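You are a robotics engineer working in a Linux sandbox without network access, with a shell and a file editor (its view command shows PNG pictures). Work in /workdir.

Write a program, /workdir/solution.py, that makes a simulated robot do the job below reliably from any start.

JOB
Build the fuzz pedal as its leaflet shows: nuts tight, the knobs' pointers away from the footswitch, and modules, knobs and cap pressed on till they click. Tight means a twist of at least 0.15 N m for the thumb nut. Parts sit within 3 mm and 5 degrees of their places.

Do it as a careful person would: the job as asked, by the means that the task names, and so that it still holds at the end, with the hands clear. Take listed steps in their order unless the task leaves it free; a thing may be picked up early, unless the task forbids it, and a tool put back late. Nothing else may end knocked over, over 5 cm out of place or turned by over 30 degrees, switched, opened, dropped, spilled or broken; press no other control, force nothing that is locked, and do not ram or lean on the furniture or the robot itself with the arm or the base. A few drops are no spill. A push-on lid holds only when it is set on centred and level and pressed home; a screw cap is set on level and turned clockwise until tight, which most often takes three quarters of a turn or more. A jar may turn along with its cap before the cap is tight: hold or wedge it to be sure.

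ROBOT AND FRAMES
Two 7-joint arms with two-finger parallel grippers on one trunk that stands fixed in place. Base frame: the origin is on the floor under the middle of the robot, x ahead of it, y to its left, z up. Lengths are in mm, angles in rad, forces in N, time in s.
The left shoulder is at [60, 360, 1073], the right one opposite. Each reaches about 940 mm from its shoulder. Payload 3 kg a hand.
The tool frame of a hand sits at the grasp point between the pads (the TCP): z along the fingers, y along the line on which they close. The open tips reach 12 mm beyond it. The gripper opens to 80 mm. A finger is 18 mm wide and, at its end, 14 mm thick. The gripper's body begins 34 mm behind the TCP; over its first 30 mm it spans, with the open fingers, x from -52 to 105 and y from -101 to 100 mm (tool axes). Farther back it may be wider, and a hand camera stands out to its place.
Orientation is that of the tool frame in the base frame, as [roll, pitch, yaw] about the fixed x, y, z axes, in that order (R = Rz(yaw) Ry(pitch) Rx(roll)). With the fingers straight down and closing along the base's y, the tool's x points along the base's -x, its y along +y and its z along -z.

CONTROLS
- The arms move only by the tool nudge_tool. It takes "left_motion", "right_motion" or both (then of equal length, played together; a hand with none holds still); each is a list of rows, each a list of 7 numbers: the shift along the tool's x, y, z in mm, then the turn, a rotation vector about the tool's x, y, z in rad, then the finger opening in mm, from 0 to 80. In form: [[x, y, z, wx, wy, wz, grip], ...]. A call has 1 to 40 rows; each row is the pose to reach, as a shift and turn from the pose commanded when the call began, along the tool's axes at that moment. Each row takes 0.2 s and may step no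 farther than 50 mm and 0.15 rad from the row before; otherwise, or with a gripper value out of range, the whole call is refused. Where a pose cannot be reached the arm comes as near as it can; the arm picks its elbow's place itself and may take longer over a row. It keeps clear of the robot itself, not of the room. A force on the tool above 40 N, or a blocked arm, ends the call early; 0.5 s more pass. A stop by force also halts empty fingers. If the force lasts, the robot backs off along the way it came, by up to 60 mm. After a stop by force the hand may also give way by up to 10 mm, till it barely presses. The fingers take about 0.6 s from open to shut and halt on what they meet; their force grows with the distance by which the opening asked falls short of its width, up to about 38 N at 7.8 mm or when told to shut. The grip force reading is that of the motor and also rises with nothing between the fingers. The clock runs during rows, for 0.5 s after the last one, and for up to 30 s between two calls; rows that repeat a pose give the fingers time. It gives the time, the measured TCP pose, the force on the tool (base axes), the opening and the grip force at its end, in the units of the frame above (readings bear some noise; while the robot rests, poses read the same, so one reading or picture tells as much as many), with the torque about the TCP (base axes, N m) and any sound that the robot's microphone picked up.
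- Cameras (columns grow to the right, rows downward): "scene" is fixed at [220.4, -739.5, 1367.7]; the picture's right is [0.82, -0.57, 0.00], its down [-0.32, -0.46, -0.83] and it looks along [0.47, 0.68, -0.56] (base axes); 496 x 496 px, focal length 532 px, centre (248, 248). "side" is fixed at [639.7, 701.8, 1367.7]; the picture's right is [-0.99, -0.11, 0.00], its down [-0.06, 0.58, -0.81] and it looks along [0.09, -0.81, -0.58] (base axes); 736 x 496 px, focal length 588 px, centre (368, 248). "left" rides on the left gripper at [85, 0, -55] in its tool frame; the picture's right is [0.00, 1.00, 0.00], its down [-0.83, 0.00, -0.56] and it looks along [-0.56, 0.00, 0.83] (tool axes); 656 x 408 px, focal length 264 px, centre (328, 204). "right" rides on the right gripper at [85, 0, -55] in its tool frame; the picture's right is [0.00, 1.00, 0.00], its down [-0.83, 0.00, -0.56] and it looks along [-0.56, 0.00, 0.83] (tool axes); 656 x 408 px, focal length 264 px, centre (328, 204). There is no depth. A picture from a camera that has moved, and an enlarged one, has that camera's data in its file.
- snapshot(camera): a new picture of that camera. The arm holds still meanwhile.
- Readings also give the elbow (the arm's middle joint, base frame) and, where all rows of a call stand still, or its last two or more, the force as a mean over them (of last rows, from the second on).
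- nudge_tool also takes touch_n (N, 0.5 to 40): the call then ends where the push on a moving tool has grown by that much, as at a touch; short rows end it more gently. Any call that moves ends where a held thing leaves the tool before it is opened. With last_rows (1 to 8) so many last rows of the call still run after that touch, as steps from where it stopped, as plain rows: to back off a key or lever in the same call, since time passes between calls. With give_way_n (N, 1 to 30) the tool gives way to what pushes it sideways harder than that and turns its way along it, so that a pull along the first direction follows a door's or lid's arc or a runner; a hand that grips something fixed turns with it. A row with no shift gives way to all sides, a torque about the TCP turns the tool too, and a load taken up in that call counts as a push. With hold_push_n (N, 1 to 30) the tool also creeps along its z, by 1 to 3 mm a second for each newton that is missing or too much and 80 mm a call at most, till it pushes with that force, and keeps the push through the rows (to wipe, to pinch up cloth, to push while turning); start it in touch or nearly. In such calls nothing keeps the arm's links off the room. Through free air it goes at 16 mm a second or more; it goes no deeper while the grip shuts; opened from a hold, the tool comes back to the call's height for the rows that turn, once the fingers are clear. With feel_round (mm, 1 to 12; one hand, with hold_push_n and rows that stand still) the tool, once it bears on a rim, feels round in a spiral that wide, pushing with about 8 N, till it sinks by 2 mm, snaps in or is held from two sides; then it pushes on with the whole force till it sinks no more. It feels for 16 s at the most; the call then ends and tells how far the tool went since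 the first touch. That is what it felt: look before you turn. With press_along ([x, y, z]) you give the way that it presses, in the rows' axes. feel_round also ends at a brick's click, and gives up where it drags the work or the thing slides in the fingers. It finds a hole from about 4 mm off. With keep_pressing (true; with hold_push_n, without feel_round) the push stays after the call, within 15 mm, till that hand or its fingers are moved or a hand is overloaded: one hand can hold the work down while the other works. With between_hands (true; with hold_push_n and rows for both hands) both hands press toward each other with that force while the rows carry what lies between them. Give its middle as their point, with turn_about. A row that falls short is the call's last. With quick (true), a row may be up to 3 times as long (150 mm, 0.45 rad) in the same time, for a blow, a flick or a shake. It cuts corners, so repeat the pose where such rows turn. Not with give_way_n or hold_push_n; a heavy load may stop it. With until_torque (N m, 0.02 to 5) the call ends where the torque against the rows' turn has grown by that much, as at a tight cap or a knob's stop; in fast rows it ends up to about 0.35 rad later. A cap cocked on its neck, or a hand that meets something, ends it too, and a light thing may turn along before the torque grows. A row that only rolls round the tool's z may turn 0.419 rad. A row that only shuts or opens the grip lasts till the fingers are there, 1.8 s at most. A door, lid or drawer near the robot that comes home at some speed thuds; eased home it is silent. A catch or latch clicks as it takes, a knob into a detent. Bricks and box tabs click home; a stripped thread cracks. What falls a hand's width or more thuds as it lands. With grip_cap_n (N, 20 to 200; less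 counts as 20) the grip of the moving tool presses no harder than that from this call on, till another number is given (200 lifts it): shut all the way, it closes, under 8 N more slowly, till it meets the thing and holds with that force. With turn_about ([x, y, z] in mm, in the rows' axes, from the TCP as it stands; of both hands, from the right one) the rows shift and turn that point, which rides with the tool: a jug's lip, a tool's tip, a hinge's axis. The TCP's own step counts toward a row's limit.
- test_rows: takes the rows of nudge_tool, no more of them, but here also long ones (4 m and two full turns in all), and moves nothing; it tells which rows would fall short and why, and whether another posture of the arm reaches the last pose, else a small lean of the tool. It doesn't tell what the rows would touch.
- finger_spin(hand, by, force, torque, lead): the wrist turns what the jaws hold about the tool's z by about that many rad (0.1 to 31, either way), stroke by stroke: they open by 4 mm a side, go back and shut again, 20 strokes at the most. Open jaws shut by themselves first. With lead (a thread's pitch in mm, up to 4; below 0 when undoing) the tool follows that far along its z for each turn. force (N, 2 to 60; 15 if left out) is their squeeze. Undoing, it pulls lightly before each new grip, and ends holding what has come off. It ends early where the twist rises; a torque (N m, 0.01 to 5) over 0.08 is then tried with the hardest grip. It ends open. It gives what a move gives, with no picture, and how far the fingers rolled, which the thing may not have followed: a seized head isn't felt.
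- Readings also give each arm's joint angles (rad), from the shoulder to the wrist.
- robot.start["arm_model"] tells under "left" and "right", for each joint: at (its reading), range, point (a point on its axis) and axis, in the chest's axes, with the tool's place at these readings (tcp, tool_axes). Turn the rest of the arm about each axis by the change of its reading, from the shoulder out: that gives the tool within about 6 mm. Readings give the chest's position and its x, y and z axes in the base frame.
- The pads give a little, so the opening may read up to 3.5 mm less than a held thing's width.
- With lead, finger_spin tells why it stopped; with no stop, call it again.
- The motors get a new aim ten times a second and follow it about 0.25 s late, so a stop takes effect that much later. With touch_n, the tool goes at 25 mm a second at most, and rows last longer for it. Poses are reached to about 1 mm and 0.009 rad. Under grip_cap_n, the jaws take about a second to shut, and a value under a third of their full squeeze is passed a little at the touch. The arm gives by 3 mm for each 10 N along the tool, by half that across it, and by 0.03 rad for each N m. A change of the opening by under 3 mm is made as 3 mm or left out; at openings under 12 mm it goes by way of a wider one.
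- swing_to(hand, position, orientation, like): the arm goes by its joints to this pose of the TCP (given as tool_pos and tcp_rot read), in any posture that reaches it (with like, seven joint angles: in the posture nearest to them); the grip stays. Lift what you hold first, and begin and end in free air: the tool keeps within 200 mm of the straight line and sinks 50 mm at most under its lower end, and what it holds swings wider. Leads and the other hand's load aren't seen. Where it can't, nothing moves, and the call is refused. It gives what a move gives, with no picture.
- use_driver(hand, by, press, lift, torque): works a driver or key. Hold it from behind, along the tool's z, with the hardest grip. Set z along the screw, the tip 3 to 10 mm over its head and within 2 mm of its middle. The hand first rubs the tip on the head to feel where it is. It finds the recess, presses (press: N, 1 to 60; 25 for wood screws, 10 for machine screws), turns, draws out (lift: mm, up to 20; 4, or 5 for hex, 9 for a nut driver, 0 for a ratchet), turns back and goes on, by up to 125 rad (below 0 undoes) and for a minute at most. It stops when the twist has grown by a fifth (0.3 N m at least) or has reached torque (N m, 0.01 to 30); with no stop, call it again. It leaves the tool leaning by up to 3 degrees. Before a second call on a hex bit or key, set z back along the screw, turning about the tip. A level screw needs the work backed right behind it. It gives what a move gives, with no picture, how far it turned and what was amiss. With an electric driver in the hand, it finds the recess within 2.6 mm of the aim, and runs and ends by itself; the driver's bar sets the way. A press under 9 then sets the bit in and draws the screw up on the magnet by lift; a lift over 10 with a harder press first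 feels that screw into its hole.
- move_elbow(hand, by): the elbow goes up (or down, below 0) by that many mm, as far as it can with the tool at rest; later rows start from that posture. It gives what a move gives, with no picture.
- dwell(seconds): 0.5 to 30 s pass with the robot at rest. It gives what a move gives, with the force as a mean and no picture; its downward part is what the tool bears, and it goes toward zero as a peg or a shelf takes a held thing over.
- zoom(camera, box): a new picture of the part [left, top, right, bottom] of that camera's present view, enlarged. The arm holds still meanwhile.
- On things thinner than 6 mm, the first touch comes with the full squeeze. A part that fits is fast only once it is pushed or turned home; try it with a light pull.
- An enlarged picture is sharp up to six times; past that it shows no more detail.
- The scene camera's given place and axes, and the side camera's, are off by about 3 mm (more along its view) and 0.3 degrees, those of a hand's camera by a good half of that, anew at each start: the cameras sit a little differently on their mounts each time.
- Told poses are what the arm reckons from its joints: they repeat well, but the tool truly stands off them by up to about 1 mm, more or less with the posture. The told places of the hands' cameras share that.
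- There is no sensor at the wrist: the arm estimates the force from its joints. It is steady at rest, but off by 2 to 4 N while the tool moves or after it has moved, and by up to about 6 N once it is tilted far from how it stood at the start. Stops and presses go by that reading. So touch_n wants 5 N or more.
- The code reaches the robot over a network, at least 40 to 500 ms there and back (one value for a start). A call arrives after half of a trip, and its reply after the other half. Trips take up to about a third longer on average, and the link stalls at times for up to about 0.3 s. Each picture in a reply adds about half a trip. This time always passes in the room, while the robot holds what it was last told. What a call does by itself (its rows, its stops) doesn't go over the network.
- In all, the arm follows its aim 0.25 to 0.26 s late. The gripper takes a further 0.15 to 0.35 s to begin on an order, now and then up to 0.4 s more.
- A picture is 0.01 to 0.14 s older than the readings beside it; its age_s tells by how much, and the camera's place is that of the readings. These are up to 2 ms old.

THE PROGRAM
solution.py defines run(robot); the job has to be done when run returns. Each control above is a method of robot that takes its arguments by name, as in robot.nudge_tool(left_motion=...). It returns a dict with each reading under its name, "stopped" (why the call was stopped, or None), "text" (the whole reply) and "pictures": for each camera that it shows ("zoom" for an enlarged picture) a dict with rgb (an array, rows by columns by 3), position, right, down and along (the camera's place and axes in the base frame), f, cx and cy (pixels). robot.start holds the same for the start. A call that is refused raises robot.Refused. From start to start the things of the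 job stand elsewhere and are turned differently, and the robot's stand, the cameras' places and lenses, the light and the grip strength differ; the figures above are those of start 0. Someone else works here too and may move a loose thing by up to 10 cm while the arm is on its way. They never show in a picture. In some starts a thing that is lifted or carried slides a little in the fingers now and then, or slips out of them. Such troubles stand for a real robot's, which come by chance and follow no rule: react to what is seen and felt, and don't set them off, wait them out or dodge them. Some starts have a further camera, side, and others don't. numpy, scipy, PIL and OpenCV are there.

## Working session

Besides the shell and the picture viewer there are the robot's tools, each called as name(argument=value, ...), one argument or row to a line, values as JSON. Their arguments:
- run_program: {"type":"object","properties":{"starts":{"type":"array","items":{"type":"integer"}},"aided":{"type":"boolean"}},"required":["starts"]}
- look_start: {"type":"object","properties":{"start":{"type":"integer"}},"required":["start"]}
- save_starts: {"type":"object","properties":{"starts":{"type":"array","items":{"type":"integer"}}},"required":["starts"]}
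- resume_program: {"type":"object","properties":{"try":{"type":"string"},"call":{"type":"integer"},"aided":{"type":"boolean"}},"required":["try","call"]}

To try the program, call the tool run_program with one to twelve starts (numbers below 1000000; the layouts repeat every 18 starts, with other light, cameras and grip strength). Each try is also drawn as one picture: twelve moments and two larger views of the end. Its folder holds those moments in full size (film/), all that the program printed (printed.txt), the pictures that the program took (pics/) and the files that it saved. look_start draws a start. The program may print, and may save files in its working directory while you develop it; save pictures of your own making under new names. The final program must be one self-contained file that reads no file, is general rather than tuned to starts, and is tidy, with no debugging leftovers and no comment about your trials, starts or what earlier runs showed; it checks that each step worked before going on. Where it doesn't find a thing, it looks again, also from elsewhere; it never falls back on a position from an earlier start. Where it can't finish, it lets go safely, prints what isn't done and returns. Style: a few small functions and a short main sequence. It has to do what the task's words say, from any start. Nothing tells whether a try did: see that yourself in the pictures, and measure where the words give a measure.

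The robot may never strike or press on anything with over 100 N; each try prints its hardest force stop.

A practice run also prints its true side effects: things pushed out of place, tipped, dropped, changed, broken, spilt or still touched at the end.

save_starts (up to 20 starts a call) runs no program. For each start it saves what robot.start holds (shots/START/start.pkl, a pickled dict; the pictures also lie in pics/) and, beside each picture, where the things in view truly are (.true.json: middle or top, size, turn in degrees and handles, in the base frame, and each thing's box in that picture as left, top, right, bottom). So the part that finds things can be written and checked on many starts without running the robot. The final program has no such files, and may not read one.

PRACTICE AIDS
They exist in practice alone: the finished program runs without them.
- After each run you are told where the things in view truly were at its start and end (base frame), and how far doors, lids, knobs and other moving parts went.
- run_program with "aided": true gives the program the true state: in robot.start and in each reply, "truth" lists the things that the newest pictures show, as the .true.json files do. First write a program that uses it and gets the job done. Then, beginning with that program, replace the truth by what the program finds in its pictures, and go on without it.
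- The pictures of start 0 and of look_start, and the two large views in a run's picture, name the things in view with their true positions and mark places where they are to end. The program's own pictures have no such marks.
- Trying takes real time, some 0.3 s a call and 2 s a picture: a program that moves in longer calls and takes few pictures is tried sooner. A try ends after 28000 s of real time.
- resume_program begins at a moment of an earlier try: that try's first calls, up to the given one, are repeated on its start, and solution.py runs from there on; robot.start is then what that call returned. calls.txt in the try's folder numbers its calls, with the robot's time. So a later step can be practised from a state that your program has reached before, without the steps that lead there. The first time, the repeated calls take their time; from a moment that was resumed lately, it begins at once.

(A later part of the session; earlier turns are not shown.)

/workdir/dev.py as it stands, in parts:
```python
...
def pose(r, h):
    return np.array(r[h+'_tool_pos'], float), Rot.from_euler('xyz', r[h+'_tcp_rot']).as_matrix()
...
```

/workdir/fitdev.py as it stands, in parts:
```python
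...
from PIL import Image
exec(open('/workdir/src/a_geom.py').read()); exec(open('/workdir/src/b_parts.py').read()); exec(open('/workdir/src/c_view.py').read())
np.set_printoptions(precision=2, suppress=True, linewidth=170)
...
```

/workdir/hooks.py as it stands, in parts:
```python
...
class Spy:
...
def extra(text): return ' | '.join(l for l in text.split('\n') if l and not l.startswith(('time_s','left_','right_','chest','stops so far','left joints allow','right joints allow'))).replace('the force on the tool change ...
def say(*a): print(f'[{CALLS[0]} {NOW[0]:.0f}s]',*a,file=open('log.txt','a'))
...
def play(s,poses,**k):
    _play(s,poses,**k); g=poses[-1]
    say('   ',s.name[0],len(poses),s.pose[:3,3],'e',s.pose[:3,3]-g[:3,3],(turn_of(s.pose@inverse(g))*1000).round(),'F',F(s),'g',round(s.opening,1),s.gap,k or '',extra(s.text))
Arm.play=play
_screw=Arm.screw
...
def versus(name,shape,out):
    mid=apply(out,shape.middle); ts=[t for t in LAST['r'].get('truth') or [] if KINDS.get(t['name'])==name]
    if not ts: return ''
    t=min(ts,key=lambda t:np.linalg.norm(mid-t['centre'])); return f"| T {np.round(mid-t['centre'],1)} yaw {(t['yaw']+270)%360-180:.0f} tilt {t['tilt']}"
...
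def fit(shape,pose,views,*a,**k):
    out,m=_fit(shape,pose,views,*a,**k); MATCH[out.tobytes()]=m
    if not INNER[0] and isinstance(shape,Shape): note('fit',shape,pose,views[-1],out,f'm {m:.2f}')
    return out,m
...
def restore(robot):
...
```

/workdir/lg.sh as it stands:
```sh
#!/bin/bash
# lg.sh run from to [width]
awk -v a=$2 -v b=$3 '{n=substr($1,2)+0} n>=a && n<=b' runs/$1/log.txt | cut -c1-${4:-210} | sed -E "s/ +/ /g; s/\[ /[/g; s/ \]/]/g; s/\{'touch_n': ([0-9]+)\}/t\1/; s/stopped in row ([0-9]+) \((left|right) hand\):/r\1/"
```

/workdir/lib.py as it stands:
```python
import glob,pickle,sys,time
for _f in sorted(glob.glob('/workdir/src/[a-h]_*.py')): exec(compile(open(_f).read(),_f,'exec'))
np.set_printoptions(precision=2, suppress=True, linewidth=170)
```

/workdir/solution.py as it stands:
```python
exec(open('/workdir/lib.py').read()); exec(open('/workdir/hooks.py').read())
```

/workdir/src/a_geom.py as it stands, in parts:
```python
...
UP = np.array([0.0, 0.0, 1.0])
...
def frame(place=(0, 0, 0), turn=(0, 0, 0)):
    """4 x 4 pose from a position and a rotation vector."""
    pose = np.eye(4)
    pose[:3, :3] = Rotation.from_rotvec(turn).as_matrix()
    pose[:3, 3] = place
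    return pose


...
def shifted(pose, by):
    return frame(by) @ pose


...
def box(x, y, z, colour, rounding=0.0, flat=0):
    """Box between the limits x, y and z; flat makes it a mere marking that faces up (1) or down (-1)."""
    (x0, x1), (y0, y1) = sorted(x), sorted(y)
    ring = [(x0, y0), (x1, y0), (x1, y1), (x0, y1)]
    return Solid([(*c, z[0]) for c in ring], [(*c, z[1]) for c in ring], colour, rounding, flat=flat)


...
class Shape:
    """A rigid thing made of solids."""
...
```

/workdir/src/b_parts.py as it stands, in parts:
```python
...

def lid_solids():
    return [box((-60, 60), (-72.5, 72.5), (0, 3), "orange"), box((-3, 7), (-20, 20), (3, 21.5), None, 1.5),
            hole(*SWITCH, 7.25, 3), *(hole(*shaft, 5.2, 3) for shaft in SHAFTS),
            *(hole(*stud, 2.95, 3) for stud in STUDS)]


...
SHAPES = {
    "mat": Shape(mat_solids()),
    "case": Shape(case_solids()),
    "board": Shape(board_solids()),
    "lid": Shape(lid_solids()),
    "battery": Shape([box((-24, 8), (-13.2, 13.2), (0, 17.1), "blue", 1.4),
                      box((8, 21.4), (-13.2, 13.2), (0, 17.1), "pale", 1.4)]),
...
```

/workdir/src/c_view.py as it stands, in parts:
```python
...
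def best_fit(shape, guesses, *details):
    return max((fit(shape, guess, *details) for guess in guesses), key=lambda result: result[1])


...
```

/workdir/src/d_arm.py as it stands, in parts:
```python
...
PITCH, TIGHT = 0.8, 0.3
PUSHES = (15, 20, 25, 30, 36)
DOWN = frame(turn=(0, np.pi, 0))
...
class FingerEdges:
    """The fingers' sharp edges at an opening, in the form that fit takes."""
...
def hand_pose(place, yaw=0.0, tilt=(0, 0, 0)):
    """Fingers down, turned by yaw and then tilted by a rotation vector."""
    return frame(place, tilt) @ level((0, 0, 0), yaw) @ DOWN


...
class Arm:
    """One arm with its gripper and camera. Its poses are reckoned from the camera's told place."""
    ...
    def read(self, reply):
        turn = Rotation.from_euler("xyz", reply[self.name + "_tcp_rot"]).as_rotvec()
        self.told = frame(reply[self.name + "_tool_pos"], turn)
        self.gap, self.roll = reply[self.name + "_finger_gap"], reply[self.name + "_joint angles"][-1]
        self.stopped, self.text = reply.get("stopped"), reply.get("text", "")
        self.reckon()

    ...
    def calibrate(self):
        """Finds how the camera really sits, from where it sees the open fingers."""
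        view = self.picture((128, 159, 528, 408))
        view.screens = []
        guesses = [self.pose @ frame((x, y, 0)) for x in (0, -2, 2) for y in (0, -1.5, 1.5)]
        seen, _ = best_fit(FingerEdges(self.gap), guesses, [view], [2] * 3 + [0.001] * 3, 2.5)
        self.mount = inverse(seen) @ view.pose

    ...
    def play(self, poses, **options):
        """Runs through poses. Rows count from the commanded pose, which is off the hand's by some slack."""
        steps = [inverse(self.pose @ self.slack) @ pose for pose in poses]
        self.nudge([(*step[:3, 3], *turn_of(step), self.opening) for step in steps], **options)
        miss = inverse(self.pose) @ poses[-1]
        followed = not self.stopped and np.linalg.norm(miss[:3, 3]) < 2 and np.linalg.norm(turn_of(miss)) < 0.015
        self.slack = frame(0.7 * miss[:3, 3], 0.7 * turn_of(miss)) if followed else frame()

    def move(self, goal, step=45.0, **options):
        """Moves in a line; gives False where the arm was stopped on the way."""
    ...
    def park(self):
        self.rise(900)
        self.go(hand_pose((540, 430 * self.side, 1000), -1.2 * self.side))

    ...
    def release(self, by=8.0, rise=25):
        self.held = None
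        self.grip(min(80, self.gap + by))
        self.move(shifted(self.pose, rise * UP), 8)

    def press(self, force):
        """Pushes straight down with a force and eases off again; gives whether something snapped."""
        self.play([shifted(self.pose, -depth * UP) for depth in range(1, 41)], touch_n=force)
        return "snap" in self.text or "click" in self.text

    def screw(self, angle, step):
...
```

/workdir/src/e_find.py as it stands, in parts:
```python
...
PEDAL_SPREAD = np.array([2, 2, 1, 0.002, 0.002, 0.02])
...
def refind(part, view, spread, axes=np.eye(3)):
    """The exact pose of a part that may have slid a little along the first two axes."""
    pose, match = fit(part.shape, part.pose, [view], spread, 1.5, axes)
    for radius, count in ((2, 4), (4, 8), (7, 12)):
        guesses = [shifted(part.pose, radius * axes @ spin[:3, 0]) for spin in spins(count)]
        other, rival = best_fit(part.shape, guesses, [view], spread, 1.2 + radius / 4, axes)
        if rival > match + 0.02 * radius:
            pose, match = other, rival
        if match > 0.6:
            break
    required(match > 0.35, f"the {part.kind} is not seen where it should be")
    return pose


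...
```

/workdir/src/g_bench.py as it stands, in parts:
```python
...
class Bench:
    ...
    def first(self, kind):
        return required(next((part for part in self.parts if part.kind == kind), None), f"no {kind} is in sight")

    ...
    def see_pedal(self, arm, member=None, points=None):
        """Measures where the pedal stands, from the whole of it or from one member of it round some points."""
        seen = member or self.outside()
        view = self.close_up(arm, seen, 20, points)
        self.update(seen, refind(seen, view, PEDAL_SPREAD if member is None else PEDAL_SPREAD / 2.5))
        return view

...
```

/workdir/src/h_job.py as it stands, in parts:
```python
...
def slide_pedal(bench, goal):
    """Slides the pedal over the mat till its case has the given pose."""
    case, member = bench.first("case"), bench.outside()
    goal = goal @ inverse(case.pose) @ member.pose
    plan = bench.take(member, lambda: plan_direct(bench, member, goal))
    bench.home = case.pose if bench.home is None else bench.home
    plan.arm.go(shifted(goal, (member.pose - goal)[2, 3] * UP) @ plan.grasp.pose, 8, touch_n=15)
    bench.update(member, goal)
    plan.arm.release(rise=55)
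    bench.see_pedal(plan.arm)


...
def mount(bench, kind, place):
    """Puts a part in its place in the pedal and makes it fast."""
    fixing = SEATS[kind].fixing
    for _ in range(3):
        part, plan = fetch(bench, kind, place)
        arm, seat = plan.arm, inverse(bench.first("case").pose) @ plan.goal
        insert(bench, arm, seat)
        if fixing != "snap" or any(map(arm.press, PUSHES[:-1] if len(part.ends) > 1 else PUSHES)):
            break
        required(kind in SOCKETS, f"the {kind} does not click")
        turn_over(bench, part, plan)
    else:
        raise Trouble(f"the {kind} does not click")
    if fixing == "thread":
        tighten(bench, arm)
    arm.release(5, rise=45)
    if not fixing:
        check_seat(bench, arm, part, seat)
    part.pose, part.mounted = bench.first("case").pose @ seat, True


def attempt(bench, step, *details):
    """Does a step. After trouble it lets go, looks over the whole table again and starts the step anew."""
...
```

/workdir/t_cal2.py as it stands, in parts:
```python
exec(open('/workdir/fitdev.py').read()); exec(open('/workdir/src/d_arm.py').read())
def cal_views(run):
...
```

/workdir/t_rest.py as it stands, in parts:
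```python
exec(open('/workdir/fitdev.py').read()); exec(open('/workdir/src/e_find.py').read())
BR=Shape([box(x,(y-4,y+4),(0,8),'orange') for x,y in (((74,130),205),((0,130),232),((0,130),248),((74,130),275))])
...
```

```bash
cd /workdir; python3 - <<'EOF'
def sub(f,a,b):
    s=open(f).read(); assert s.count(a)==1,(f,a,s.count(a)); open(f,'w').write(s.replace(a,b))
# calibration
sub('src/d_arm.py','''        guesses = [self.pose @ frame((x, y, 0)) for x in (0, -2, 2) for y in (0, -1.5, 1.5)]
        seen, _ = best_fit(FingerEdges(self.gap), guesses, [view], [2] * 3 + [0.001] * 3, 2.5)''','''        guesses = [self.pose @ frame(offset) for offset in product((0, -2, 2, -4, 4), repeat=3)]
        seen, _ = best_fit(FingerEdges(self.gap), guesses, [view], [2] * 3 + [0.001] * 3, 2.5)''')
# press
sub('src/d_arm.py','''    def press(self, force):
        """Pushes straight down with a force and eases off again; gives whether something snapped."""
        self.play([shifted(self.pose, -depth * UP) for depth in range(1, 41)], touch_n=force)
        return "snap" in self.text or "click" in self.text
''','''    def press(self, forces):
        """Pushes straight down with one force after the other till something snaps; gives whether it did."""
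        way = [shifted(self.pose, -depth * UP) for depth in range(1, 41)]
        for force in forces:
            self.play(way, touch_n=force)
            if "snap" in self.text or "click" in self.text:
                return True
        return False
''')
sub('src/d_arm.py','PUSHES = (15, 20, 25, 30, 36)','PUSHES = (19, 25, 30, 36)')
sub('src/h_job.py','any(map(arm.press, PUSHES[:-1] if len(part.ends) > 1 else PUSHES))','arm.press(PUSHES[:-1] if len(part.ends) > 1 else PUSHES)')
sub('src/h_job.py','8, touch_n=15)','6, touch_n=25)')
sub('src/h_job.py','arm.release(5, rise=45)','arm.release(4, rise=45)')
# refind
sub('src/e_find.py','''    pose, match = fit(part.shape, part.pose, [view], spread, 1.5, axes)
''','''    pose, match = max((fit(part.shape, part.pose, [view], spread, reach, axes) for reach in (1.5, 4)), key=lambda fitted: fitted[1])
''')
sub('src/g_bench.py','PEDAL_SPREAD if member is None else PEDAL_SPREAD / 2.5','PEDAL_SPREAD if points is None else PEDAL_SPREAD / 2.5')
# closed pedal
sub('src/a_geom.py' if 'def lid_solids' in open('src/a_geom.py').read() else 'src/b_parts.py','''def lid_solids():
    return [box((-60, 60), (-72.5, 72.5), (0, 3), "orange"),''','''def lid_solids(bottom):
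    return [box((-60, 60), (-72.5, 72.5), (bottom, 3), "orange"),''')
sub('src/b_parts.py','''    "lid": Shape(lid_solids()),
''','''    "lid": Shape(lid_solids(0)),
    "shut case": Shape(lid_solids(-39)),
''')
sub('src/h_job.py','''    part.pose, part.mounted = bench.first("case").pose @ seat, True
''','''    part.pose, part.mounted = bench.first("case").pose @ seat, True
    if kind == "lid":
        part.shape = SHAPES["shut case"]
''')
sub('hooks.py',"""s.gap,k or '',extra(s.text))
Arm.play""","""s.gap,k or '',extra(s.text),'q',np.array(LAST['r'][s.name+'_joint angles']).round(1)[[0,1,2,4,5,6]] if len(poses)>8 and not k else '')
Arm.play""")
sub('hooks.py',"""KINDS.get(t['name'])==name]""","""KINDS.get(t['name'])==name.replace('shut case','lid')]""")
EOF
grep -n CHECKPOINT runs/032_start9/log.txt | tail -2; grep -n CHECKPOINT runs/032_start0/log.txt | grep knob;  grep -E " (76[01]|759)\.[0-9] s" runs/032_start9/calls.txt;  grep -E " (94[6-9])\.[0-9] s" runs/032_start0/calls.txt; cat src/b_parts.py | head -5
```

```text
354:[312 647s] CHECKPOINT mountnut real 761s
391:[345 760s] CHECKPOINT mountnut real 972s
455:[410 948s] CHECKPOINT mountknob real 1337s
483:[434 998s] CHECKPOINT mountknob real 1411s
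511:[458 1052s] CHECKPOINT mountknob real 1488s
345 760.1 s nudge_tool
410 947.7 s nudge_tool
411 949.9 s nudge_tool


# ---------------------------------------------------------------- the kit
# Every part has its origin in the middle of its underside, z up. In the pedal, x runs from
# the footswitch to the knobs and y to the left.
```

```bash
cd /workdir; cat > solution.py <<'EOF'
exec(open('/workdir/lib.py').read()); exec(open('/workdir/hooks.py').read())
_r=run
def knobs(robot,tag):
    r=robot.snapshot(camera='side'); say('TRUTH',tag,[(t['name'][6:],t['yaw']) for t in r['truth'] if t['name'] in('pedal knob','pedal lid','circuit board') and abs(t['centre'][2]-790)<20])
    r=robot.snapshot(camera='right'); say('TRUTH',tag,[(t['name'][6:],round(t['centre'][1]),t['yaw']) for t in r['truth'] if t['name'] in('pedal knob','pedal lid','circuit board') and abs(t['centre'][2]-790)<20])
def run(robot):
    if robot.start['time_s']>900:
        _p=Arm.play
        def play(s,poses,**k):
            _p(s,poses,**k)
            if s.pose[2,3]<860 and abs(s.pose[1,3])<120 and s.pose[0,3]>640: knobs(s.robot,'')
        Arm.play=play; LIMIT[0]=400
        return _r(robot)
    robot=Spy(robot); b=restore(robot); arm=b.arms[0]
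    def q(t): say(t,np.array(LAST['r']['left_joint angles']),LAST['r']['left_elbow'])
    LAST['r']=robot.start; q('now'); b.arms[1].park()
    def swing():
        r=robot.swing_to(hand='left',position=arm.told[:3,3].tolist(),orientation=Rotation.from_matrix(arm.told[:3,:3]).as_euler('xyz').tolist(),like=[0,0.2,0,2.1,0,0.9,arm.roll]); arm.read(r); q('swung '+extra(r['text']))
    swing()
    for k in range(2):
        for g in (hand_pose((600,272,900),-1),hand_pose((690,-70,900),-1),hand_pose((640,240,1060),np.pi,(0,-0.6,0)),hand_pose((540,430,1000),-1.2),hand_pose((650,0,900),1),hand_pose((540,430,1000),-1.2),hand_pose((850,300,900),-2),hand_pose((540,430,1000),-1.2)):
            arm.move(g); q(str(g[:3,3]))
EOF
```

```text
(no output)
```

resume_program(
  try="032_start9",
  call=345,
  aided=true,
)

```text
start 9: the program ran to its end; ended at 833 s after 21 calls; force stops 4, the hardest at 40 N; side effects: none; picture: runs/033_start9/film.png
truly, at the start (base frame, mm): nine volt battery middle [661.0, 270.0, 757.0], turned 98.0 degrees; circuit board middle [780.0, 296.0, 770.0], turned 13.0 degrees; pedal lid middle [823.0, -309.0, 767.0], turned -90.0 degrees; red clipping module middle [854.0, 97.0, 754.0], turned 66.0 degrees; yellow clipping module middle [635.0, -108.0, 754.0], turned -20.0 degrees; thumb nut middle [600.0, 272.0, 754.0], turned -46.0 degrees; thumb nut middle [759.0, -207.0, 754.0], turned -98.0 degrees; pedal knob middle [687.0, -193.0, 756.0], turned -53.0 degrees; pedal knob middle [620.0, -218.0, 756.0], turned -27.0 degrees; pedal knob middle [697.0, -453.0, 749.0], turned 180.0 degrees; footswitch cap middle [842.0, 42.0, 754.0], turned 5.0 degrees; pedal board middle [753.0, -64.0, 748.0], turned -90.0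 degrees; pedal case middle [808.0, -64.0, 776.0], turned -90.0 degrees
truly, at the end (base frame, mm): nine volt battery middle [660.0, 26.0, 763.0], turned -91.0 degrees; circuit board middle [692.0, -12.0, 782.0], turned -92.0 degrees; pedal lid middle [690.0, -12.0, 798.0], turned -92.0 degrees; red clipping module middle [707.0, 8.0, 771.0], turned -92.0 degrees; yellow clipping module middle [706.0, -34.0, 771.0], turned -92.0 degrees; thumb nut middle [600.0, 272.0, 754.0], turned -46.0 degrees; thumb nut middle [694.0, 48.0, 797.0], turned -111.0 degrees; pedal knob middle [687.0, -193.0, 756.0], turned -53.0 degrees; pedal knob middle [620.0, -218.0, 756.0], turned -27.0 degrees; pedal knob middle [697.0, -453.0, 749.0], turned 180.0 degrees; footswitch cap middle [842.0, 42.0, 754.0], turned 5.0 degrees
```

resume_program(
  try="032_start0",
  call=410,
  aided=true,
)

```text
start 0: the program ran to its end; ended at 1238 s after 191 calls; force stops 0; side effects: none; picture: runs/034_start0/film.png
truly, at the start (base frame, mm): nine volt battery middle [709.0, 253.0, 757.0], turned 131.0 degrees; circuit board middle [882.0, 210.0, 774.0], turned 150.0 degrees; pedal lid middle [879.0, -303.0, 765.0], turned 85.0 degrees; red clipping module middle [639.0, 119.0, 754.0], turned -80.0 degrees; yellow clipping module middle [719.0, -164.0, 754.0], turned 115.0 degrees; thumb nut middle [609.0, -64.0, 754.0], turned -122.0 degrees; thumb nut middle [705.0, -345.0, 754.0], turned -27.0 degrees; pedal knob middle [633.0, -171.0, 756.0], turned -54.0 degrees; pedal knob middle [773.0, -227.0, 756.0], turned 81.0 degrees; pedal knob middle [737.0, -481.0, 756.0], turned -42.0 degrees; footswitch cap middle [621.0, -1.0, 754.0], turned 114.0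 degrees; pedal board middle [753.0, -114.0, 748.0], turned -90.0 degrees; pedal case middle [808.0, -114.0, 776.0], turned -90.0 degrees
truly, at the end (base frame, mm): nine volt battery middle [779.0, -77.0, 763.0], turned -91.0 degrees; circuit board middle [810.0, -114.0, 782.0], turned -91.0 degrees; pedal lid middle [808.0, -115.0, 798.0], turned -90.0 degrees; red clipping module middle [825.0, -94.0, 771.0], turned 89.0 degrees; yellow clipping module middle [824.0, -136.0, 771.0], turned -90.0 degrees; thumb nut middle [809.0, -175.0, 797.0], turned -155.0 degrees; thumb nut middle [811.0, -54.0, 797.0], turned -23.0 degrees; pedal knob middle [849.0, -73.0, 801.0], turned -94.0 degrees; pedal knob middle [848.0, -157.0, 801.0], turned -90.0 degrees; pedal knob middle [848.0, -115.0, 801.0], turned -93.0 degrees; footswitch cap middle [771.0, -114.0, 801.0], turned 22.0 degrees
real 1481s
```

```bash
cd /workdir; grep -v " e \[" runs/033_start9/log.txt | cut -c1-200 | head -12; grep -c reach runs/033_start9/log.txt; ./lg.sh 034_start0 0 9999 | awk '/TRUTH/{s=$0; sub(/^[^T]*TRUTH/,"",s); if(s!=last && s!=l2) print; l2=last; last=s; next} /TOOK|INSERTED|snap|t19|t25|t30/{print substr($0,1,150)}' | head -90
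```

```text
[345 760s] RESTORED /workdir/cp/mountnut_345_760.1.pkl
[345 760s] now [ 1.24 -0.43 -1.33  2.35 -0.52  0.97 -0.96] [97.8, 494.9, 1367.9]
[348 768s] swung  [ 0.17 -0.1  -0.31  2.37 -0.04  0.87 -1.31] [110.1, 377.0, 1394.9]
[349 771s] [600. 272. 900.] [ 0.32  0.26 -0.16  2.23  0.06  0.67 -0.88] [213.9, 322.1, 1357.9]
[350 774s] [690. -70. 900.] [ 0.61  0.88 -0.01  1.17  0.01  1.09 -0.41] [303.9, 192.1, 1211.0]
[352 780s] [ 640.  240. 1060.] [ 0.18 -0.03 -0.    2.35 -0.45  0.25 -2.56] [130.9, 347.0, 1392.0]
[353 786s] [ 540.  430. 1000.] [-0.02 -0.09 -0.12  2.37 -0.02  0.86 -1.33] [112.1, 371.0, 1395.0]
[354 790s] [650.   0. 900.] [ 0.56  0.63 -0.01  1.61  0.    0.9   1.54] [275.1, 228.1, 1281.1]
[355 795s] [ 540.  430. 1000.] [-0.04 -0.1  -0.1   2.38 -0.01  0.86 -1.33] [110.1, 370.9, 1396.0]
[356 798s] [850. 300. 900.] [ 0.04  1.05  0.07  0.86 -0.07  1.23 -1.9 ] [375.2, 341.0, 1158.0]
[357 801s] [ 540.  430. 1000.] [-0.03 -0.1  -0.11  2.38 -0.02  0.86 -1.33] [110.9, 371.0, 1395.0]
[358 803s] [600. 272. 900.] [ 0.14  0.25  0.02  2.23 -0.02  0.66 -0.83] [217.2, 336.0, 1359.0]
0
[418 961s] TOOK right w 18.8 cost 0.13 tilt 0.01 final
[422 967s] TRUTH [('t board', -91.0), ('lid', -91.0)]
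[423 967s] TRUTH [('t board', -1, -91.0), ('lid', -1, -91.0)]
[438 987s] TRUTH [('t board', -91.0), ('lid', -91.0), ('knob', -92.0)]
[439 987s] TRUTH [('t board', 0, -91.0), ('lid', -1, -91.0), ('knob', 42, -92.0)]
[439 987s] INSERTED knob [-0.52 0.42 1.56] yaw 0.4 lean 0.1
[440 992s] r 40 [730.27 39.72 809.32] e [0.5 -0.2 39.7] [9. 1. 0.] F [-1.9 1.2 3.3] g 0.0 17.7 t19 r13 TOUCH q 
[441 992s] TRUTH [('t board', -91.0), ('lid', -91.0), ('knob', -93.0)]
[442 992s] TRUTH [('t board', 0, -91.0), ('lid', -1, -91.0), ('knob', 42, -93.0)]
[443 998s] r 40 [729.97 40.62 808.22] e [0.2 0.7 38.6] [-4. -6. 2.] F [-1.2 -0.6 1.7] g 0.0 17.7 t25 heard: snap | r17 TOUCH q 
[444 998s] TRUTH [('t board', -91.0), ('lid', -91.0), ('knob', -94.0)]
[445 998s] TRUTH [('t board', 0, -91.0), ('lid', -1, -91.0), ('knob', 42, -94.0)]
[448 1001s] TRUTH [('t board', 0, -91.0), ('lid', -1, -91.0), ('knob', 41, -94.0)]
[459 1022s] TOOK right w 18.8 cost 0.06 tilt 0.04 final
[479 1050s] TRUTH [('t board', -91.0), ('lid', -91.0), ('knob', -94.0), ('knob', -91.0)]
[480 1050s] TRUTH [('t board', 0, -91.0), ('lid', -1, -91.0), ('knob', 42, -94.0), ('knob', 0, -91.0)]
[480 1050s] INSERTED knob [0.06 0.16 1.69] yaw -0.2 lean 0.2
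[481 1055s] r 40 [729.23 -2.1 810.08] e [0.5 0.1 39.8] [-0. 0. -0.] F [-2.4 -1.2 1.5] g 0.0 17.7 t19 r12 TOUCH q 
[482 1055s] TRUTH [('t board', -91.0), ('lid', -91.0), ('knob', -94.0), ('knob', -92.0)]
[483 1055s] TRUTH [('t board', 0, -91.0), ('lid', 0, -91.0), ('knob', 42, -94.0), ('knob', 0, -92.0)]
[484 1061s] r 40 [729.33 -2.2 808.38] e [0.6 0. 38.1] [4. -10. -1.] F [-3.6 -1.1 3.3] g 0.0 17.7 t25 heard: snap | r17 TOUCH q 
[485 1061s] TRUTH [('t board', -91.0), ('lid', -91.0), ('knob', -94.0), ('knob', -93.0)]
[486 1061s] TRUTH [('t board', 0, -91.0), ('lid', 0, -91.0), ('knob', 42, -94.0), ('knob', 0, -93.0)]
[500 1083s] TOOK right w 18.8 cost 0.10 tilt 0.01 final
[523 1115s] TRUTH [('t board', -91.0), ('lid', -91.0), ('knob', -94.0), ('knob', -90.0), ('knob', -93.0)]
[524 1115s] TRUTH [('t board', 0, -91.0), ('lid', 0, -91.0), ('knob', 42, -94.0), ('knob', -42, -90.0), ('knob', 0, -93.0)]
[524 1115s] INSERTED knob [0.5 0.09 1.32] yaw 0.1 lean 0.3
[525 1120s] r 40 [728.68 -43.1 808.75] e [-0.2 -0.3 39.] [5. -3. -2.] F [-0.4 0.3 0.2] g 0.0 17.7 t19 heard: snap | r13 TOUCH q 
[542 1147s] TOOK right w 24.1 cost 0.03 tilt 0.01 final
[563 1178s] INSERTED cap [-0.47 0.76 -0.22] yaw 0.2 lean 0.2
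[564 1182s] r 40 [652.5 -0.38 809.] e [-0.1 0.3 38.7] [0. -0. -0.] F [1.1 -0.7 0.5] g 0.0 22.5 t19 heard: snap | r12 TOUCH q 
[565 1182s] TRUTH [('t board', -91.0), ('lid', -91.0), ('knob', -94.0), ('knob', -91.0), ('knob', -93.0)]
[566 1182s] TRUTH [('t board', 0, -91.0), ('lid', 0, -91.0), ('knob', 42, -94.0), ('knob', -42, -91.0), ('knob', 0, -93.0)]
[590 1212s] TRUTH [('t board', 0, -91.0), ('lid', -1, -91.0), ('knob', 41, -94.0), ('knob', -43, -91.0), ('knob', -1, -93.0)]
[590 1212s] TOOK right w 40 cost 0.29 tilt 0.00 final
[591 1221s] r 30 [809.83 -116.37 806.08] e [0.18 -0.27 -0.81] [0. -1. -4.] F [-0.2 2.3 -0.5] g 0.0 39.9 t25 q 
[593 1221s] TRUTH [('t board', -114, -91.0), ('lid', -115, -90.0), ('knob', -73, -94.0), ('knob', -157, -90.0), ('knob', -115, -93.0)]
[595 1224s] TRUTH [('t board', -91.0), ('lid', -90.0), ('knob', -94.0), ('knob', -90.0), ('knob', -93.0)]
```

```bash
cd /workdir; grep -E " (99[7-9])\.[0-9] s" runs/034_start0/calls.txt; cat > solution.py <<'EOF'
exec(open('/workdir/lib.py').read()); exec(open('/workdir/hooks.py').read())
def run(robot):
    def tr(tag,r):
        t=robot.snapshot(camera='right')['truth']; say(tag,r['right_ft_torque'],extra(r['text']),[(x['name'][6:],x['centre'],x['yaw']) for x in t if x['name'] in('pedal knob','pedal lid','circuit board') and abs(x['centre'][2]-790)<20])
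    tr('start',robot.start)
    for a in (-0.05,-0.05,-0.1,0.2):
        tr(a,robot.nudge_tool(right_motion=[[0,0,0,0,0,a*k/5,0] for k in (1,2,3,4,5,5,5)],until_torque=0.25))
    tr('open',robot.nudge_tool(right_motion=[[0,0,0,0,0,0,24]]*2))
EOF
```

```text
443 998.0 s nudge_tool
444 998.4 s snapshot
445 999.1 s snapshot
```

resume_program(
  try="034_start0",
  call=443,
  aided=true,
)

```text
start 0: the program ran to its end; ended at 1014 s after 11 calls; force stops 0; side effects: none; picture: runs/035_start0/film.png
truly, at the start (base frame, mm): nine volt battery middle [709.0, 253.0, 757.0], turned 131.0 degrees; circuit board middle [882.0, 210.0, 774.0], turned 150.0 degrees; pedal lid middle [879.0, -303.0, 765.0], turned 85.0 degrees; red clipping module middle [639.0, 119.0, 754.0], turned -80.0 degrees; yellow clipping module middle [719.0, -164.0, 754.0], turned 115.0 degrees; thumb nut middle [609.0, -64.0, 754.0], turned -122.0 degrees; thumb nut middle [705.0, -345.0, 754.0], turned -27.0 degrees; pedal knob middle [633.0, -171.0, 756.0], turned -54.0 degrees; pedal knob middle [773.0, -227.0, 756.0], turned 81.0 degrees; pedal knob middle [737.0, -481.0, 756.0], turned -42.0 degrees; footswitch cap middle [621.0, -1.0, 754.0], turned 114.0 degrees; pedal board middle [753.0, -114.0, 748.0], turned -90.0 degrees; pedal case middle [808.0, -114.0, 776.0], turned -90.0 degrees
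truly, at the end (base frame, mm): circuit board middle [690.0, 0.0, 782.0], turned -91.0 degrees; pedal lid middle [689.0, -1.0, 798.0], turned -91.0 degrees; thumb nut middle [690.0, -61.0, 797.0], turned -155.0 degrees; thumb nut middle [692.0, 60.0, 797.0], turned -23.0 degrees; pedal knob middle [730.0, 41.0, 801.0], turned -95.0 degrees; pedal knob middle [773.0, -227.0, 756.0], turned 81.0 degrees; pedal knob middle [737.0, -482.0, 756.0], turned -41.0 degrees; footswitch cap middle [602.0, 82.0, 754.0], turned 17.0 degrees; pedal case middle [689.0, -1.0, 776.0], turned -91.0 degrees; pedal board middle [754.0, -114.0, 748.0], turned -90.0 degrees; pedal leaflet middle [1086.0, -34.0, 873.0], turned -96.0 degrees
```

```bash
cd /workdir; cat runs/035_start0/log.txt | cut -c1-300
```

```text
[0 0s] start [-0.01, 0.18, -0.2] heard: snap | stopped in row 17 (right hand): TOUCH [('t board', [691.0, 0.0, 783.0], -91.0), ('lid', [689.0, -1.0, 798.0], -91.0), ('knob', [730.0, 42.0, 801.0], -94.0)]
[0 0s] -0.05 [0.0, 0.07, -0.12]  [('t board', [691.0, -1.0, 782.0], -90.0), ('lid', [689.0, -1.0, 798.0], -91.0), ('knob', [730.0, 41.0, 801.0], -92.0)]
[0 0s] -0.05 [0.07, 0.25, -0.15]  [('t board', [691.0, -1.0, 782.0], -90.0), ('lid', [689.0, -1.0, 798.0], -91.0), ('knob', [730.0, 41.0, 800.0], -89.0)]
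[0 0s] -0.1 [-0.02, 0.35, -0.06]  [('t board', [691.0, -1.0, 782.0], -90.0), ('lid', [689.0, -1.0, 798.0], -91.0), ('knob', [730.0, 41.0, 801.0], -83.0)]
[0 0s] 0.2 [-0.18, -0.03, -0.06]  [('t board', [690.0, 0.0, 782.0], -91.0), ('lid', [689.0, -1.0, 798.0], -91.0), ('knob', [730.0, 41.0, 801.0], -94.0)]
[0 0s] open [-0.31, 0.18, -0.2]  [('t board', [690.0, 0.0, 782.0], -91.0), ('lid', [689.0, -1.0, 798.0], -91.0), ('knob', [730.0, 41.0, 801.0], -95.0)]
```

```bash
cd /workdir; ls; wc -l src/*; cat src/a_geom.py src/b_parts.py
```

```text
__pycache__
collect.py
cp
dev.py
dims.pkl
dims.py
dims2.py
fing.pkl
fing.py
fing2.py
fitdev.py
hooks.py
lg.sh
lib.py
mont.py
o1.txt
o2.txt
pics
reach.pkl
runs
shots
solution.py
src
src_bak1
start0
t_cal.py
t_cal2.py
t_knob.py
t_mot.py
t_plan.py
t_reach.py
t_rest.py
t_survey.py
tri.py
v
  198 src/a_geom.py
  156 src/b_parts.py
  162 src/c_view.py
  220 src/d_arm.py
  105 src/e_find.py
  180 src/f_plan.py
  163 src/g_bench.py
  145 src/h_job.py
 1329 total
from collections import namedtuple
from contextlib import suppress
from copy import copy
from itertools import islice, product

import cv2
import numpy as np
from scipy import ndimage
from scipy.spatial.transform import Rotation

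UP = np.array([0.0, 0.0, 1.0])


class Trouble(Exception):
    """A step did not go as planned."""


class Stuck(Exception):
    """The job cannot be finished."""


def required(value, lack):
    if not value:
        raise Trouble(lack)
    return value


# ---------------------------------------------------------------- poses

def unit(v):
    return v / (np.linalg.norm(v, axis=-1, keepdims=True) + 1e-12)


def frame(place=(0, 0, 0), turn=(0, 0, 0)):
    """4 x 4 pose from a position and a rotation vector."""
    pose = np.eye(4)
    pose[:3, :3] = Rotation.from_rotvec(turn).as_matrix()
    pose[:3, 3] = place
    return pose


def level(place, yaw=0.0):
    return frame(place, yaw * UP)


def apply(pose, points):
    return np.asarray(points, float) @ pose[:3, :3].T + pose[:3, 3]


def inverse(pose):
    return np.linalg.inv(pose)


def turn_of(pose):
    return Rotation.from_matrix(pose[:3, :3]).as_rotvec()


def angle_between(pose, other):
    return np.linalg.norm(turn_of(inverse(pose) @ other))


def yaw_of(pose):
    return np.arctan2(pose[1, 0] - pose[0, 1], pose[0, 0] + pose[1, 1])


def lean_of(pose):
    return np.arccos(np.clip(pose[2, 2], -1, 1))


def shifted(pose, by):
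    return frame(by) @ pose


def turned(pose, turn):
    """The pose turned about its own origin by a rotation vector in base axes."""
    result = frame(turn=turn) @ pose
    result[:3, 3] = pose[:3, 3]
    return result


def squared(pose):
    """The pose tipped till its steepest axis is plumb."""
    axis = pose[:3, np.abs(pose[2, :3]).argmax()]
    return turned(pose, Rotation.align_vectors(np.sign(axis[2]) * UP, axis)[0].as_rotvec())


# ---------------------------------------------------------------- shapes

class Solid:
    """Convex body between two rings of corners, with points sampled along its edges."""

    def __init__(self, low, high, colour, rounding=0.0, smooth=False, flat=0):
        low, high = np.array(low, float), np.array(high, float)
        self.low, self.high, self.colour, self.flat = low, high, colour, flat
        self.corners = np.vstack([low, high])
        ahead = np.roll(np.arange(len(low)), -1)
        sides = unit(np.cross(low[ahead] - low, high - low))
        self.normals = np.vstack([sides, UP, -UP])
        self.reach = (self.normals @ self.corners.T).max(axis=1)
        step = np.clip(np.ptp(self.corners, axis=0).max() / 24, 0.8, 3.0)
        self.edges = []
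        for i, j in enumerate(ahead):
            if flat:
                self.sample(high[i], high[j], flat * UP, flat * UP, 0.0, True, step)
                continue
            self.sample(high[i], high[j], sides[i], UP, rounding, True, step)
            self.sample(low[i], low[j], sides[i], -UP, rounding, True, step)
            self.sample(low[j], high[j], sides[i], sides[j], rounding * (not smooth), not smooth, step)

    def sample(self, start, end, face, other, rounding, crease, step):
        length = np.linalg.norm(end - start)
        count = max(1, round(length / step))
        inset = rounding * (face + other) / (1 + face @ other)
        for share in (np.arange(count) + 0.5) / count:
            point = start + share * (end - start) - inset
            self.edges.append([*point, *(end - start) / length, *face, *other, rounding, crease, length / count])

    def filling(self, step):
        """Points spread through the body."""
        limits = zip(self.corners.min(axis=0), self.corners.max(axis=0))
        axes = [np.linspace(low, high, int(np.ceil((high - low) / step)) + 1) for low, high in limits]
        points = np.stack(np.meshgrid(*axes), axis=-1).reshape(-1, 3)
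        return np.vstack([self.corners, points[(points @ self.normals.T < self.reach + 0.01).all(axis=1)]])

    def blocks(self, points, eye):
        """Which of the points this body hides from the eye."""
        room = self.reach - 0.1 - points @ self.normals.T
        rate = (eye - points) @ self.normals.T
        share = room / np.where(np.abs(rate) < 1e-9, 1e-9, rate)
        enter = np.where(rate < 0, share, 0).max(axis=1)
        return np.maximum(enter, 0) < np.where(rate >= 0, share, 1).min(axis=1)


def box(x, y, z, colour, rounding=0.0, flat=0):
    """Box between the limits x, y and z; flat makes it a mere marking that faces up (1) or down (-1)."""
    (x0, x1), (y0, y1) = sorted(x), sorted(y)
    ring = [(x0, y0), (x1, y0), (x1, y1), (x0, y1)]
    return Solid([(*c, z[0]) for c in ring], [(*c, z[1]) for c in ring], colour, rounding, flat=flat)


def rod(x, y, radius, z, colour, rounding=0.0, sides=24, top=None, flat=0):
    """Upright cylinder or, with another radius at its top, a cone."""
    angles = (np.arange(sides) + 0.5) * 2 * np.pi / sides
    rings = [[(x + r * np.cos(a), y + r * np.sin(a), height) for a in angles]
             for r, height in ((radius, z[0]), (top or radius, z[1]))]
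    return Solid(*rings, colour, rounding, smooth=sides > 12, flat=flat)


def hole(x, y, radius, z, facing=1):
    return rod(x, y, radius, (z - 0.01, z), None, flat=facing)


class Shape:
    """A rigid thing made of solids."""

    def __init__(self, solids):
        self.solids = solids
        self.bodies = [solid for solid in solids if not solid.flat]
        self.edges = np.vstack([solid.edges for solid in solids])
        self.owner = np.concatenate([[i] * len(solid.edges) for i, solid in enumerate(solids)])
        self.rank = np.arange(len(self.edges)) * 0.618034 % 1
        self.corners = np.vstack([solid.corners for solid in solids])
        self.middle = (self.corners.min(axis=0) + self.corners.max(axis=0)) / 2
        self.radius = np.linalg.norm(self.corners - self.middle, axis=1).max()
        self.filling = np.vstack([solid.filling(np.clip(self.radius / 12, 3, 20)) for solid in self.bodies])
        self.patches = [(solid.colour, 0.7 * corner + 0.3 * solid.corners.mean(axis=0)) for solid in solids
                        if solid.colour for corner in solid.corners[::len(solid.corners) // 8]]

    def nears(self, points, margin):
        """Whether any of the points lies within a margin of the shape."""
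        return any((points @ solid.normals.T < solid.reach + margin).all(axis=1).any() for solid in self.bodies)

    def hides(self, pose, points, eye):
        back = inverse(pose)
        points, eye = apply(back, points), apply(back, eye)
        hidden = np.zeros(len(points), bool)
        near = np.linalg.norm(np.cross(unit(points - eye), self.middle - eye), axis=1) < self.radius
        for solid in self.bodies if near.any() else ():
            hidden[near] |= solid.blocks(points[near], eye)
        return hidden

    def contours(self, pose, eye, gap):
        """Edge points seen from the eye, about gap apart, with their directions and sharpness."""
        eye = apply(inverse(pose), eye)
        point, along, face, other = (self.edges[:, i:i + 3] for i in (0, 3, 6, 9))
        rounding, crease = self.edges[:, 12:13], self.edges[:, 13] > 0
        view = unit(eye - point)
        facing = [(side * view).sum(axis=1) > 0 for side in (face, other)]
        outline = facing[0] != facing[1]
        across = unit(np.cross(along, view))
        across *= np.sign((across * (face + other)).sum(axis=1, keepdims=True))
        point = point + rounding * np.where(outline[:, None], across, unit(face + other))
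        index = np.flatnonzero((outline | (facing[0] & crease)) & (self.rank * gap < self.edges[:, 14]))
        for i, solid in enumerate(self.solids):
            if not solid.flat:
                index = index[~solid.blocks(point[index], eye) | (self.owner[index] == i)]
        sharp = outline | (rounding[:, 0] == 0)
        return apply(pose, point[index]), along[index] @ pose[:3, :3].T, sharp[index]


# ---------------------------------------------------------------- the kit
# Every part has its origin in the middle of its underside, z up. In the pedal, x runs from
# the footswitch to the knobs and y to the left.

STUDS = [(2.0, 60.5), (2.0, -60.5)]
SHAFTS = [(40.0, 42.0), (40.0, 0.0), (40.0, -42.0)]
SWITCH = (-37.0, 0.0)
SOCKETS = {"red": (16.0, 21.0), "yellow": (16.0, -21.0)}


def case_solids():
    solids = [box((-58, 58), (-70, 70), (0.5, 6), "orange"), rod(*SWITCH, 4, (6, 12), None)]
    for side in (-1, 1):
        solids += [box((-60, 60), (side * 69.3, side * 72.5), (0, 39), "orange", 0.8),
                   box((side * 56.8, side * 60), (-72.5, 72.5), (0, 39), "orange", 0.8),
                   rod(16, side * 44, 4, (6, 12), None), rod(16, side * 44, 1.5, (12, 19), None),
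                   rod(48, side * 44, 4, (6, 12), None),
                   box((-29.7 + side * 24.5, -29.7 + side * 26.5), (22, 54), (6, 14), None)]
        solids += [box((x, x + 10), (38 + side * 14, 38 + side * 16), (6, 14), None) for x in (-54.2, -15.2)]
    for stud in STUDS:
        solids += [rod(*stud, 6, (6, 39), None), rod(*stud, 2.55, (39, 54.4), None),
                   rod(*stud, 2.55, (54.4, 55.9), None, top=1.55)]
    return solids


def board_solids():
    solids = [box((4.1, 53.8), (-51.8, 51.8), (0, 1.8), "green"), box((-50.8, 4.1), (-13.9, 13.9), (0, 1.8), "green"),
              box((-46, -28), (-9, 9), (1.8, 21.3), "blue", 0.5), rod(*SWITCH, 6, (21.3, 33.6), None),
              rod(*SWITCH, 3.5, (33.6, 42), None), rod(*SWITCH, 3.5, (42, 44), None, top=2.7),
              hole(16, 44, 2.2, 1.8), hole(16, -44, 2.2, 1.8)]
    for shaft in SHAFTS:
        solids += [rod(*shaft, 8.1, (1.8, 12.8), None), rod(*shaft, 3.85, (12.8, 32.3), None),
                   rod(*shaft, 2.85, (32.3, 42), None), rod(*shaft, 2.85, (42, 44), None, top=2.25)]
    for colour, (x, y) in SOCKETS.items():
        for side in (-1, 1):
            solids += [box((x + side * 6.3, x + side * 8.4), (y - 10.45, y + 10.45), (1.8, 6.7), colour),
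                       box((x - 6.3, x + 6.3), (y + side * 8.35, y + side * 10.45), (1.8, 6.7), colour)]
    return solids


def lid_solids(bottom):
    return [box((-60, 60), (-72.5, 72.5), (bottom, 3), "orange"), box((-3, 7), (-20, 20), (3, 21.5), None, 1.5),
            hole(*SWITCH, 7.25, 3), *(hole(*shaft, 5.2, 3) for shaft in SHAFTS),
            *(hole(*stud, 2.95, 3) for stud in STUDS)]


def mat_solids():
    rests = [((74, 130), 210), ((0, 130), 237), ((0, 130), 253), ((74, 130), 280), ((20, 120), -215), ((20, 120), -275)]
    return [box((-172.5, 172.5), (-367.5, 367.5), (-8, 0), "grey")] + [box(x, (y - 4, y + 4), (0, 8), None) for x, y in rests]


SHAPES = {
    "mat": Shape(mat_solids()),
    "case": Shape(case_solids()),
    "board": Shape(board_solids()),
    "lid": Shape(lid_solids(0)),
    "shut case": Shape(lid_solids(-39)),
    "battery": Shape([box((-24, 8), (-13.2, 13.2), (0, 17.1), "blue", 1.4),
                      box((8, 21.4), (-13.2, 13.2), (0, 17.1), "pale", 1.4)]),
    "red": Shape([box((-6.05, 6.05), (-8, 8), (0, 19), "red", 1.2)]),
    "yellow": Shape([box((-6.05, 6.05), (-8, 8), (0, 19), "yellow", 1.2)]),
    "nut": Shape([rod(0, 0, 12.55, (4, 13), "yellow", sides=12), rod(0, 0, 5, (0, 4), None), hole(0, 0, 2.8, 13)]),
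    "knob": Shape([rod(0, 0, 9.4, (0, 16.5), "dark", 1.1),
                   box((0.9, 8.9), (-0.85, 0.85), (16.5, 16.6), "pale", flat=1), hole(0, 0, 3.1, 0, -1)]),
    "cap": Shape([rod(0, 0, 12.05, (0, 13.2), "pale", 1.0)]),
}
# For each part, in the leaflet's order: what it sits on, its places in the pedal, how far over
# a place it begins to engage and how far over it it first bears, and what makes it fast.
Seat = namedtuple("Seat", "owner places entry bears fixing")
SEATS = {"battery": Seat("case", [(-29.75, 38, 6)], 8, 2, None),
         "board": Seat("case", [(0, 0, 12)], 7, 0, None),
         "red": Seat("board", [(*SOCKETS["red"], 13.8)], 5, 0.4, "snap"),
         "yellow": Seat("board", [(*SOCKETS["yellow"], 13.8)], 5, 0.4, "snap"),
         "lid": Seat("case", [(0, 0, 39)], 17, 0, None),
         "nut": Seat("case", [(*stud, 42) for stud in STUDS], 14, 5.2, "thread"),
         "knob": Seat("board", [(*shaft, 44) for shaft in SHAFTS], 12, 1.2, "snap"),
         "cap": Seat("board", [(*SWITCH, 46.2)], 10, 1.2, "snap")}
KIT = ["case", "lid", "board", "battery", "nut", "nut", "red", "yellow", "cap", "knob", "knob", "knob"]
MAIN_COLOUR = {"case": "orange", "lid": "orange", "board": "green", "battery": "blue", "red": "red",
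               "yellow": "yellow", "nut": "yellow", "cap": "pale", "knob": "dark"}


def spins(count, repeats=1):
    """Turns about z, evenly spread over the share of a circle after which a part looks the same."""
    return [level((0, 0, 0), 2 * np.pi * i / count / repeats) for i in range(count)]


UPRIGHT, LYING, EDGEWAYS = frame(), frame(turn=(0, np.pi / 2, 0)), frame(turn=(np.pi / 2, 0, 0))
MODULE_RESTS = [spin @ rest for spin in spins(12, 2) for rest in (LYING, UPRIGHT, EDGEWAYS)]
RESTS = {"case": spins(90), "lid": spins(90), "board": spins(72), "battery": spins(48),
         "red": MODULE_RESTS, "yellow": MODULE_RESTS, "nut": spins(2, 12), "cap": spins(1),
         "knob": spins(24) + [spin @ LYING @ roll for spin in spins(24) for roll in spins(3)]}
# The poses in which a part looks the same. A module does so upside down, but snaps in only one way up.
FLIP = frame((0, 0, 19), (0, np.pi, 0))
MODULE_TWINS = spins(2) + [spin @ FLIP for spin in spins(2)]
TWINS = {"red": MODULE_TWINS, "yellow": MODULE_TWINS, "nut": spins(12), "cap": spins(12)}


def resting(shape, turn, place):
    """The pose of a shape that is turned so, with its middle over the place and its lowest point on it."""
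    corners = apply(turn, shape.corners)
    return shifted(turn, place - np.r_[apply(turn, shape.middle)[:2], corners[:, 2].min()])


class Part:
    def __init__(self, kind, pose):
        self.kind, self.shape, self.pose, self.mounted = kind, SHAPES[kind], pose, False
        self.twins = TWINS.get(kind, [UPRIGHT])

    def at(self, pose):
        moved = copy(self)
        moved.pose = pose
        return moved

    @property
    def ends(self):
        """One twin for each end that may be the upper one."""
        return {round(twin[2, 2]): twin for twin in self.twins}.values()

    @property
    def middle(self):
        return apply(self.pose, self.shape.middle)


class Relief:
    """The height of whatever stands on the table, on a grid of 2 mm, with a slope for the leaflet behind the mat."""

    def __init__(self, mat, parts):
        behind = np.arange(350, 1150, 2) - mat.pose[0, 3] - 230
        self.heights = np.tile(mat.pose[2, 3] - 8 + 2 * behind.clip(0), (800, 1)).astype(np.float32)
        bodies = [apply(part.pose, solid.corners) for part in [mat, *parts] for solid in part.shape.bodies]
        for corners in sorted(bodies, key=lambda corners: corners[:, 2].max()):
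            cv2.fillConvexPoly(self.heights, cv2.convexHull(self.cells(corners)), corners[:, 2].max())
        self.grown = {}

    @staticmethod
    def cells(points):
        return np.clip(np.round((points[..., :2] - (350, -800)) / 2), 0, (399, 799)).astype(np.int32)

    def under(self, points, margin=0):
        """The greatest height within the margin around each point."""
        if margin not in self.grown:
            disc = cv2.getStructuringElement(cv2.MORPH_ELLIPSE, (margin | 1, margin | 1))
            self.grown[margin] = cv2.dilate(self.heights, disc)
        cells = self.cells(points)
        return self.grown[margin][cells[..., 1], cells[..., 0]]

    def clearance(self, points, margin):
        return (points[..., 2] - self.under(points, margin)).min(axis=-1)

    def settle(self, part):
        """The pose of a resting part, with the small error in its seen height taken out."""
        gap = self.clearance(apply(part.pose, part.shape.filling), 0)
        return shifted(part.pose, -np.clip(gap, -2.5, 2.5) * UP)
```

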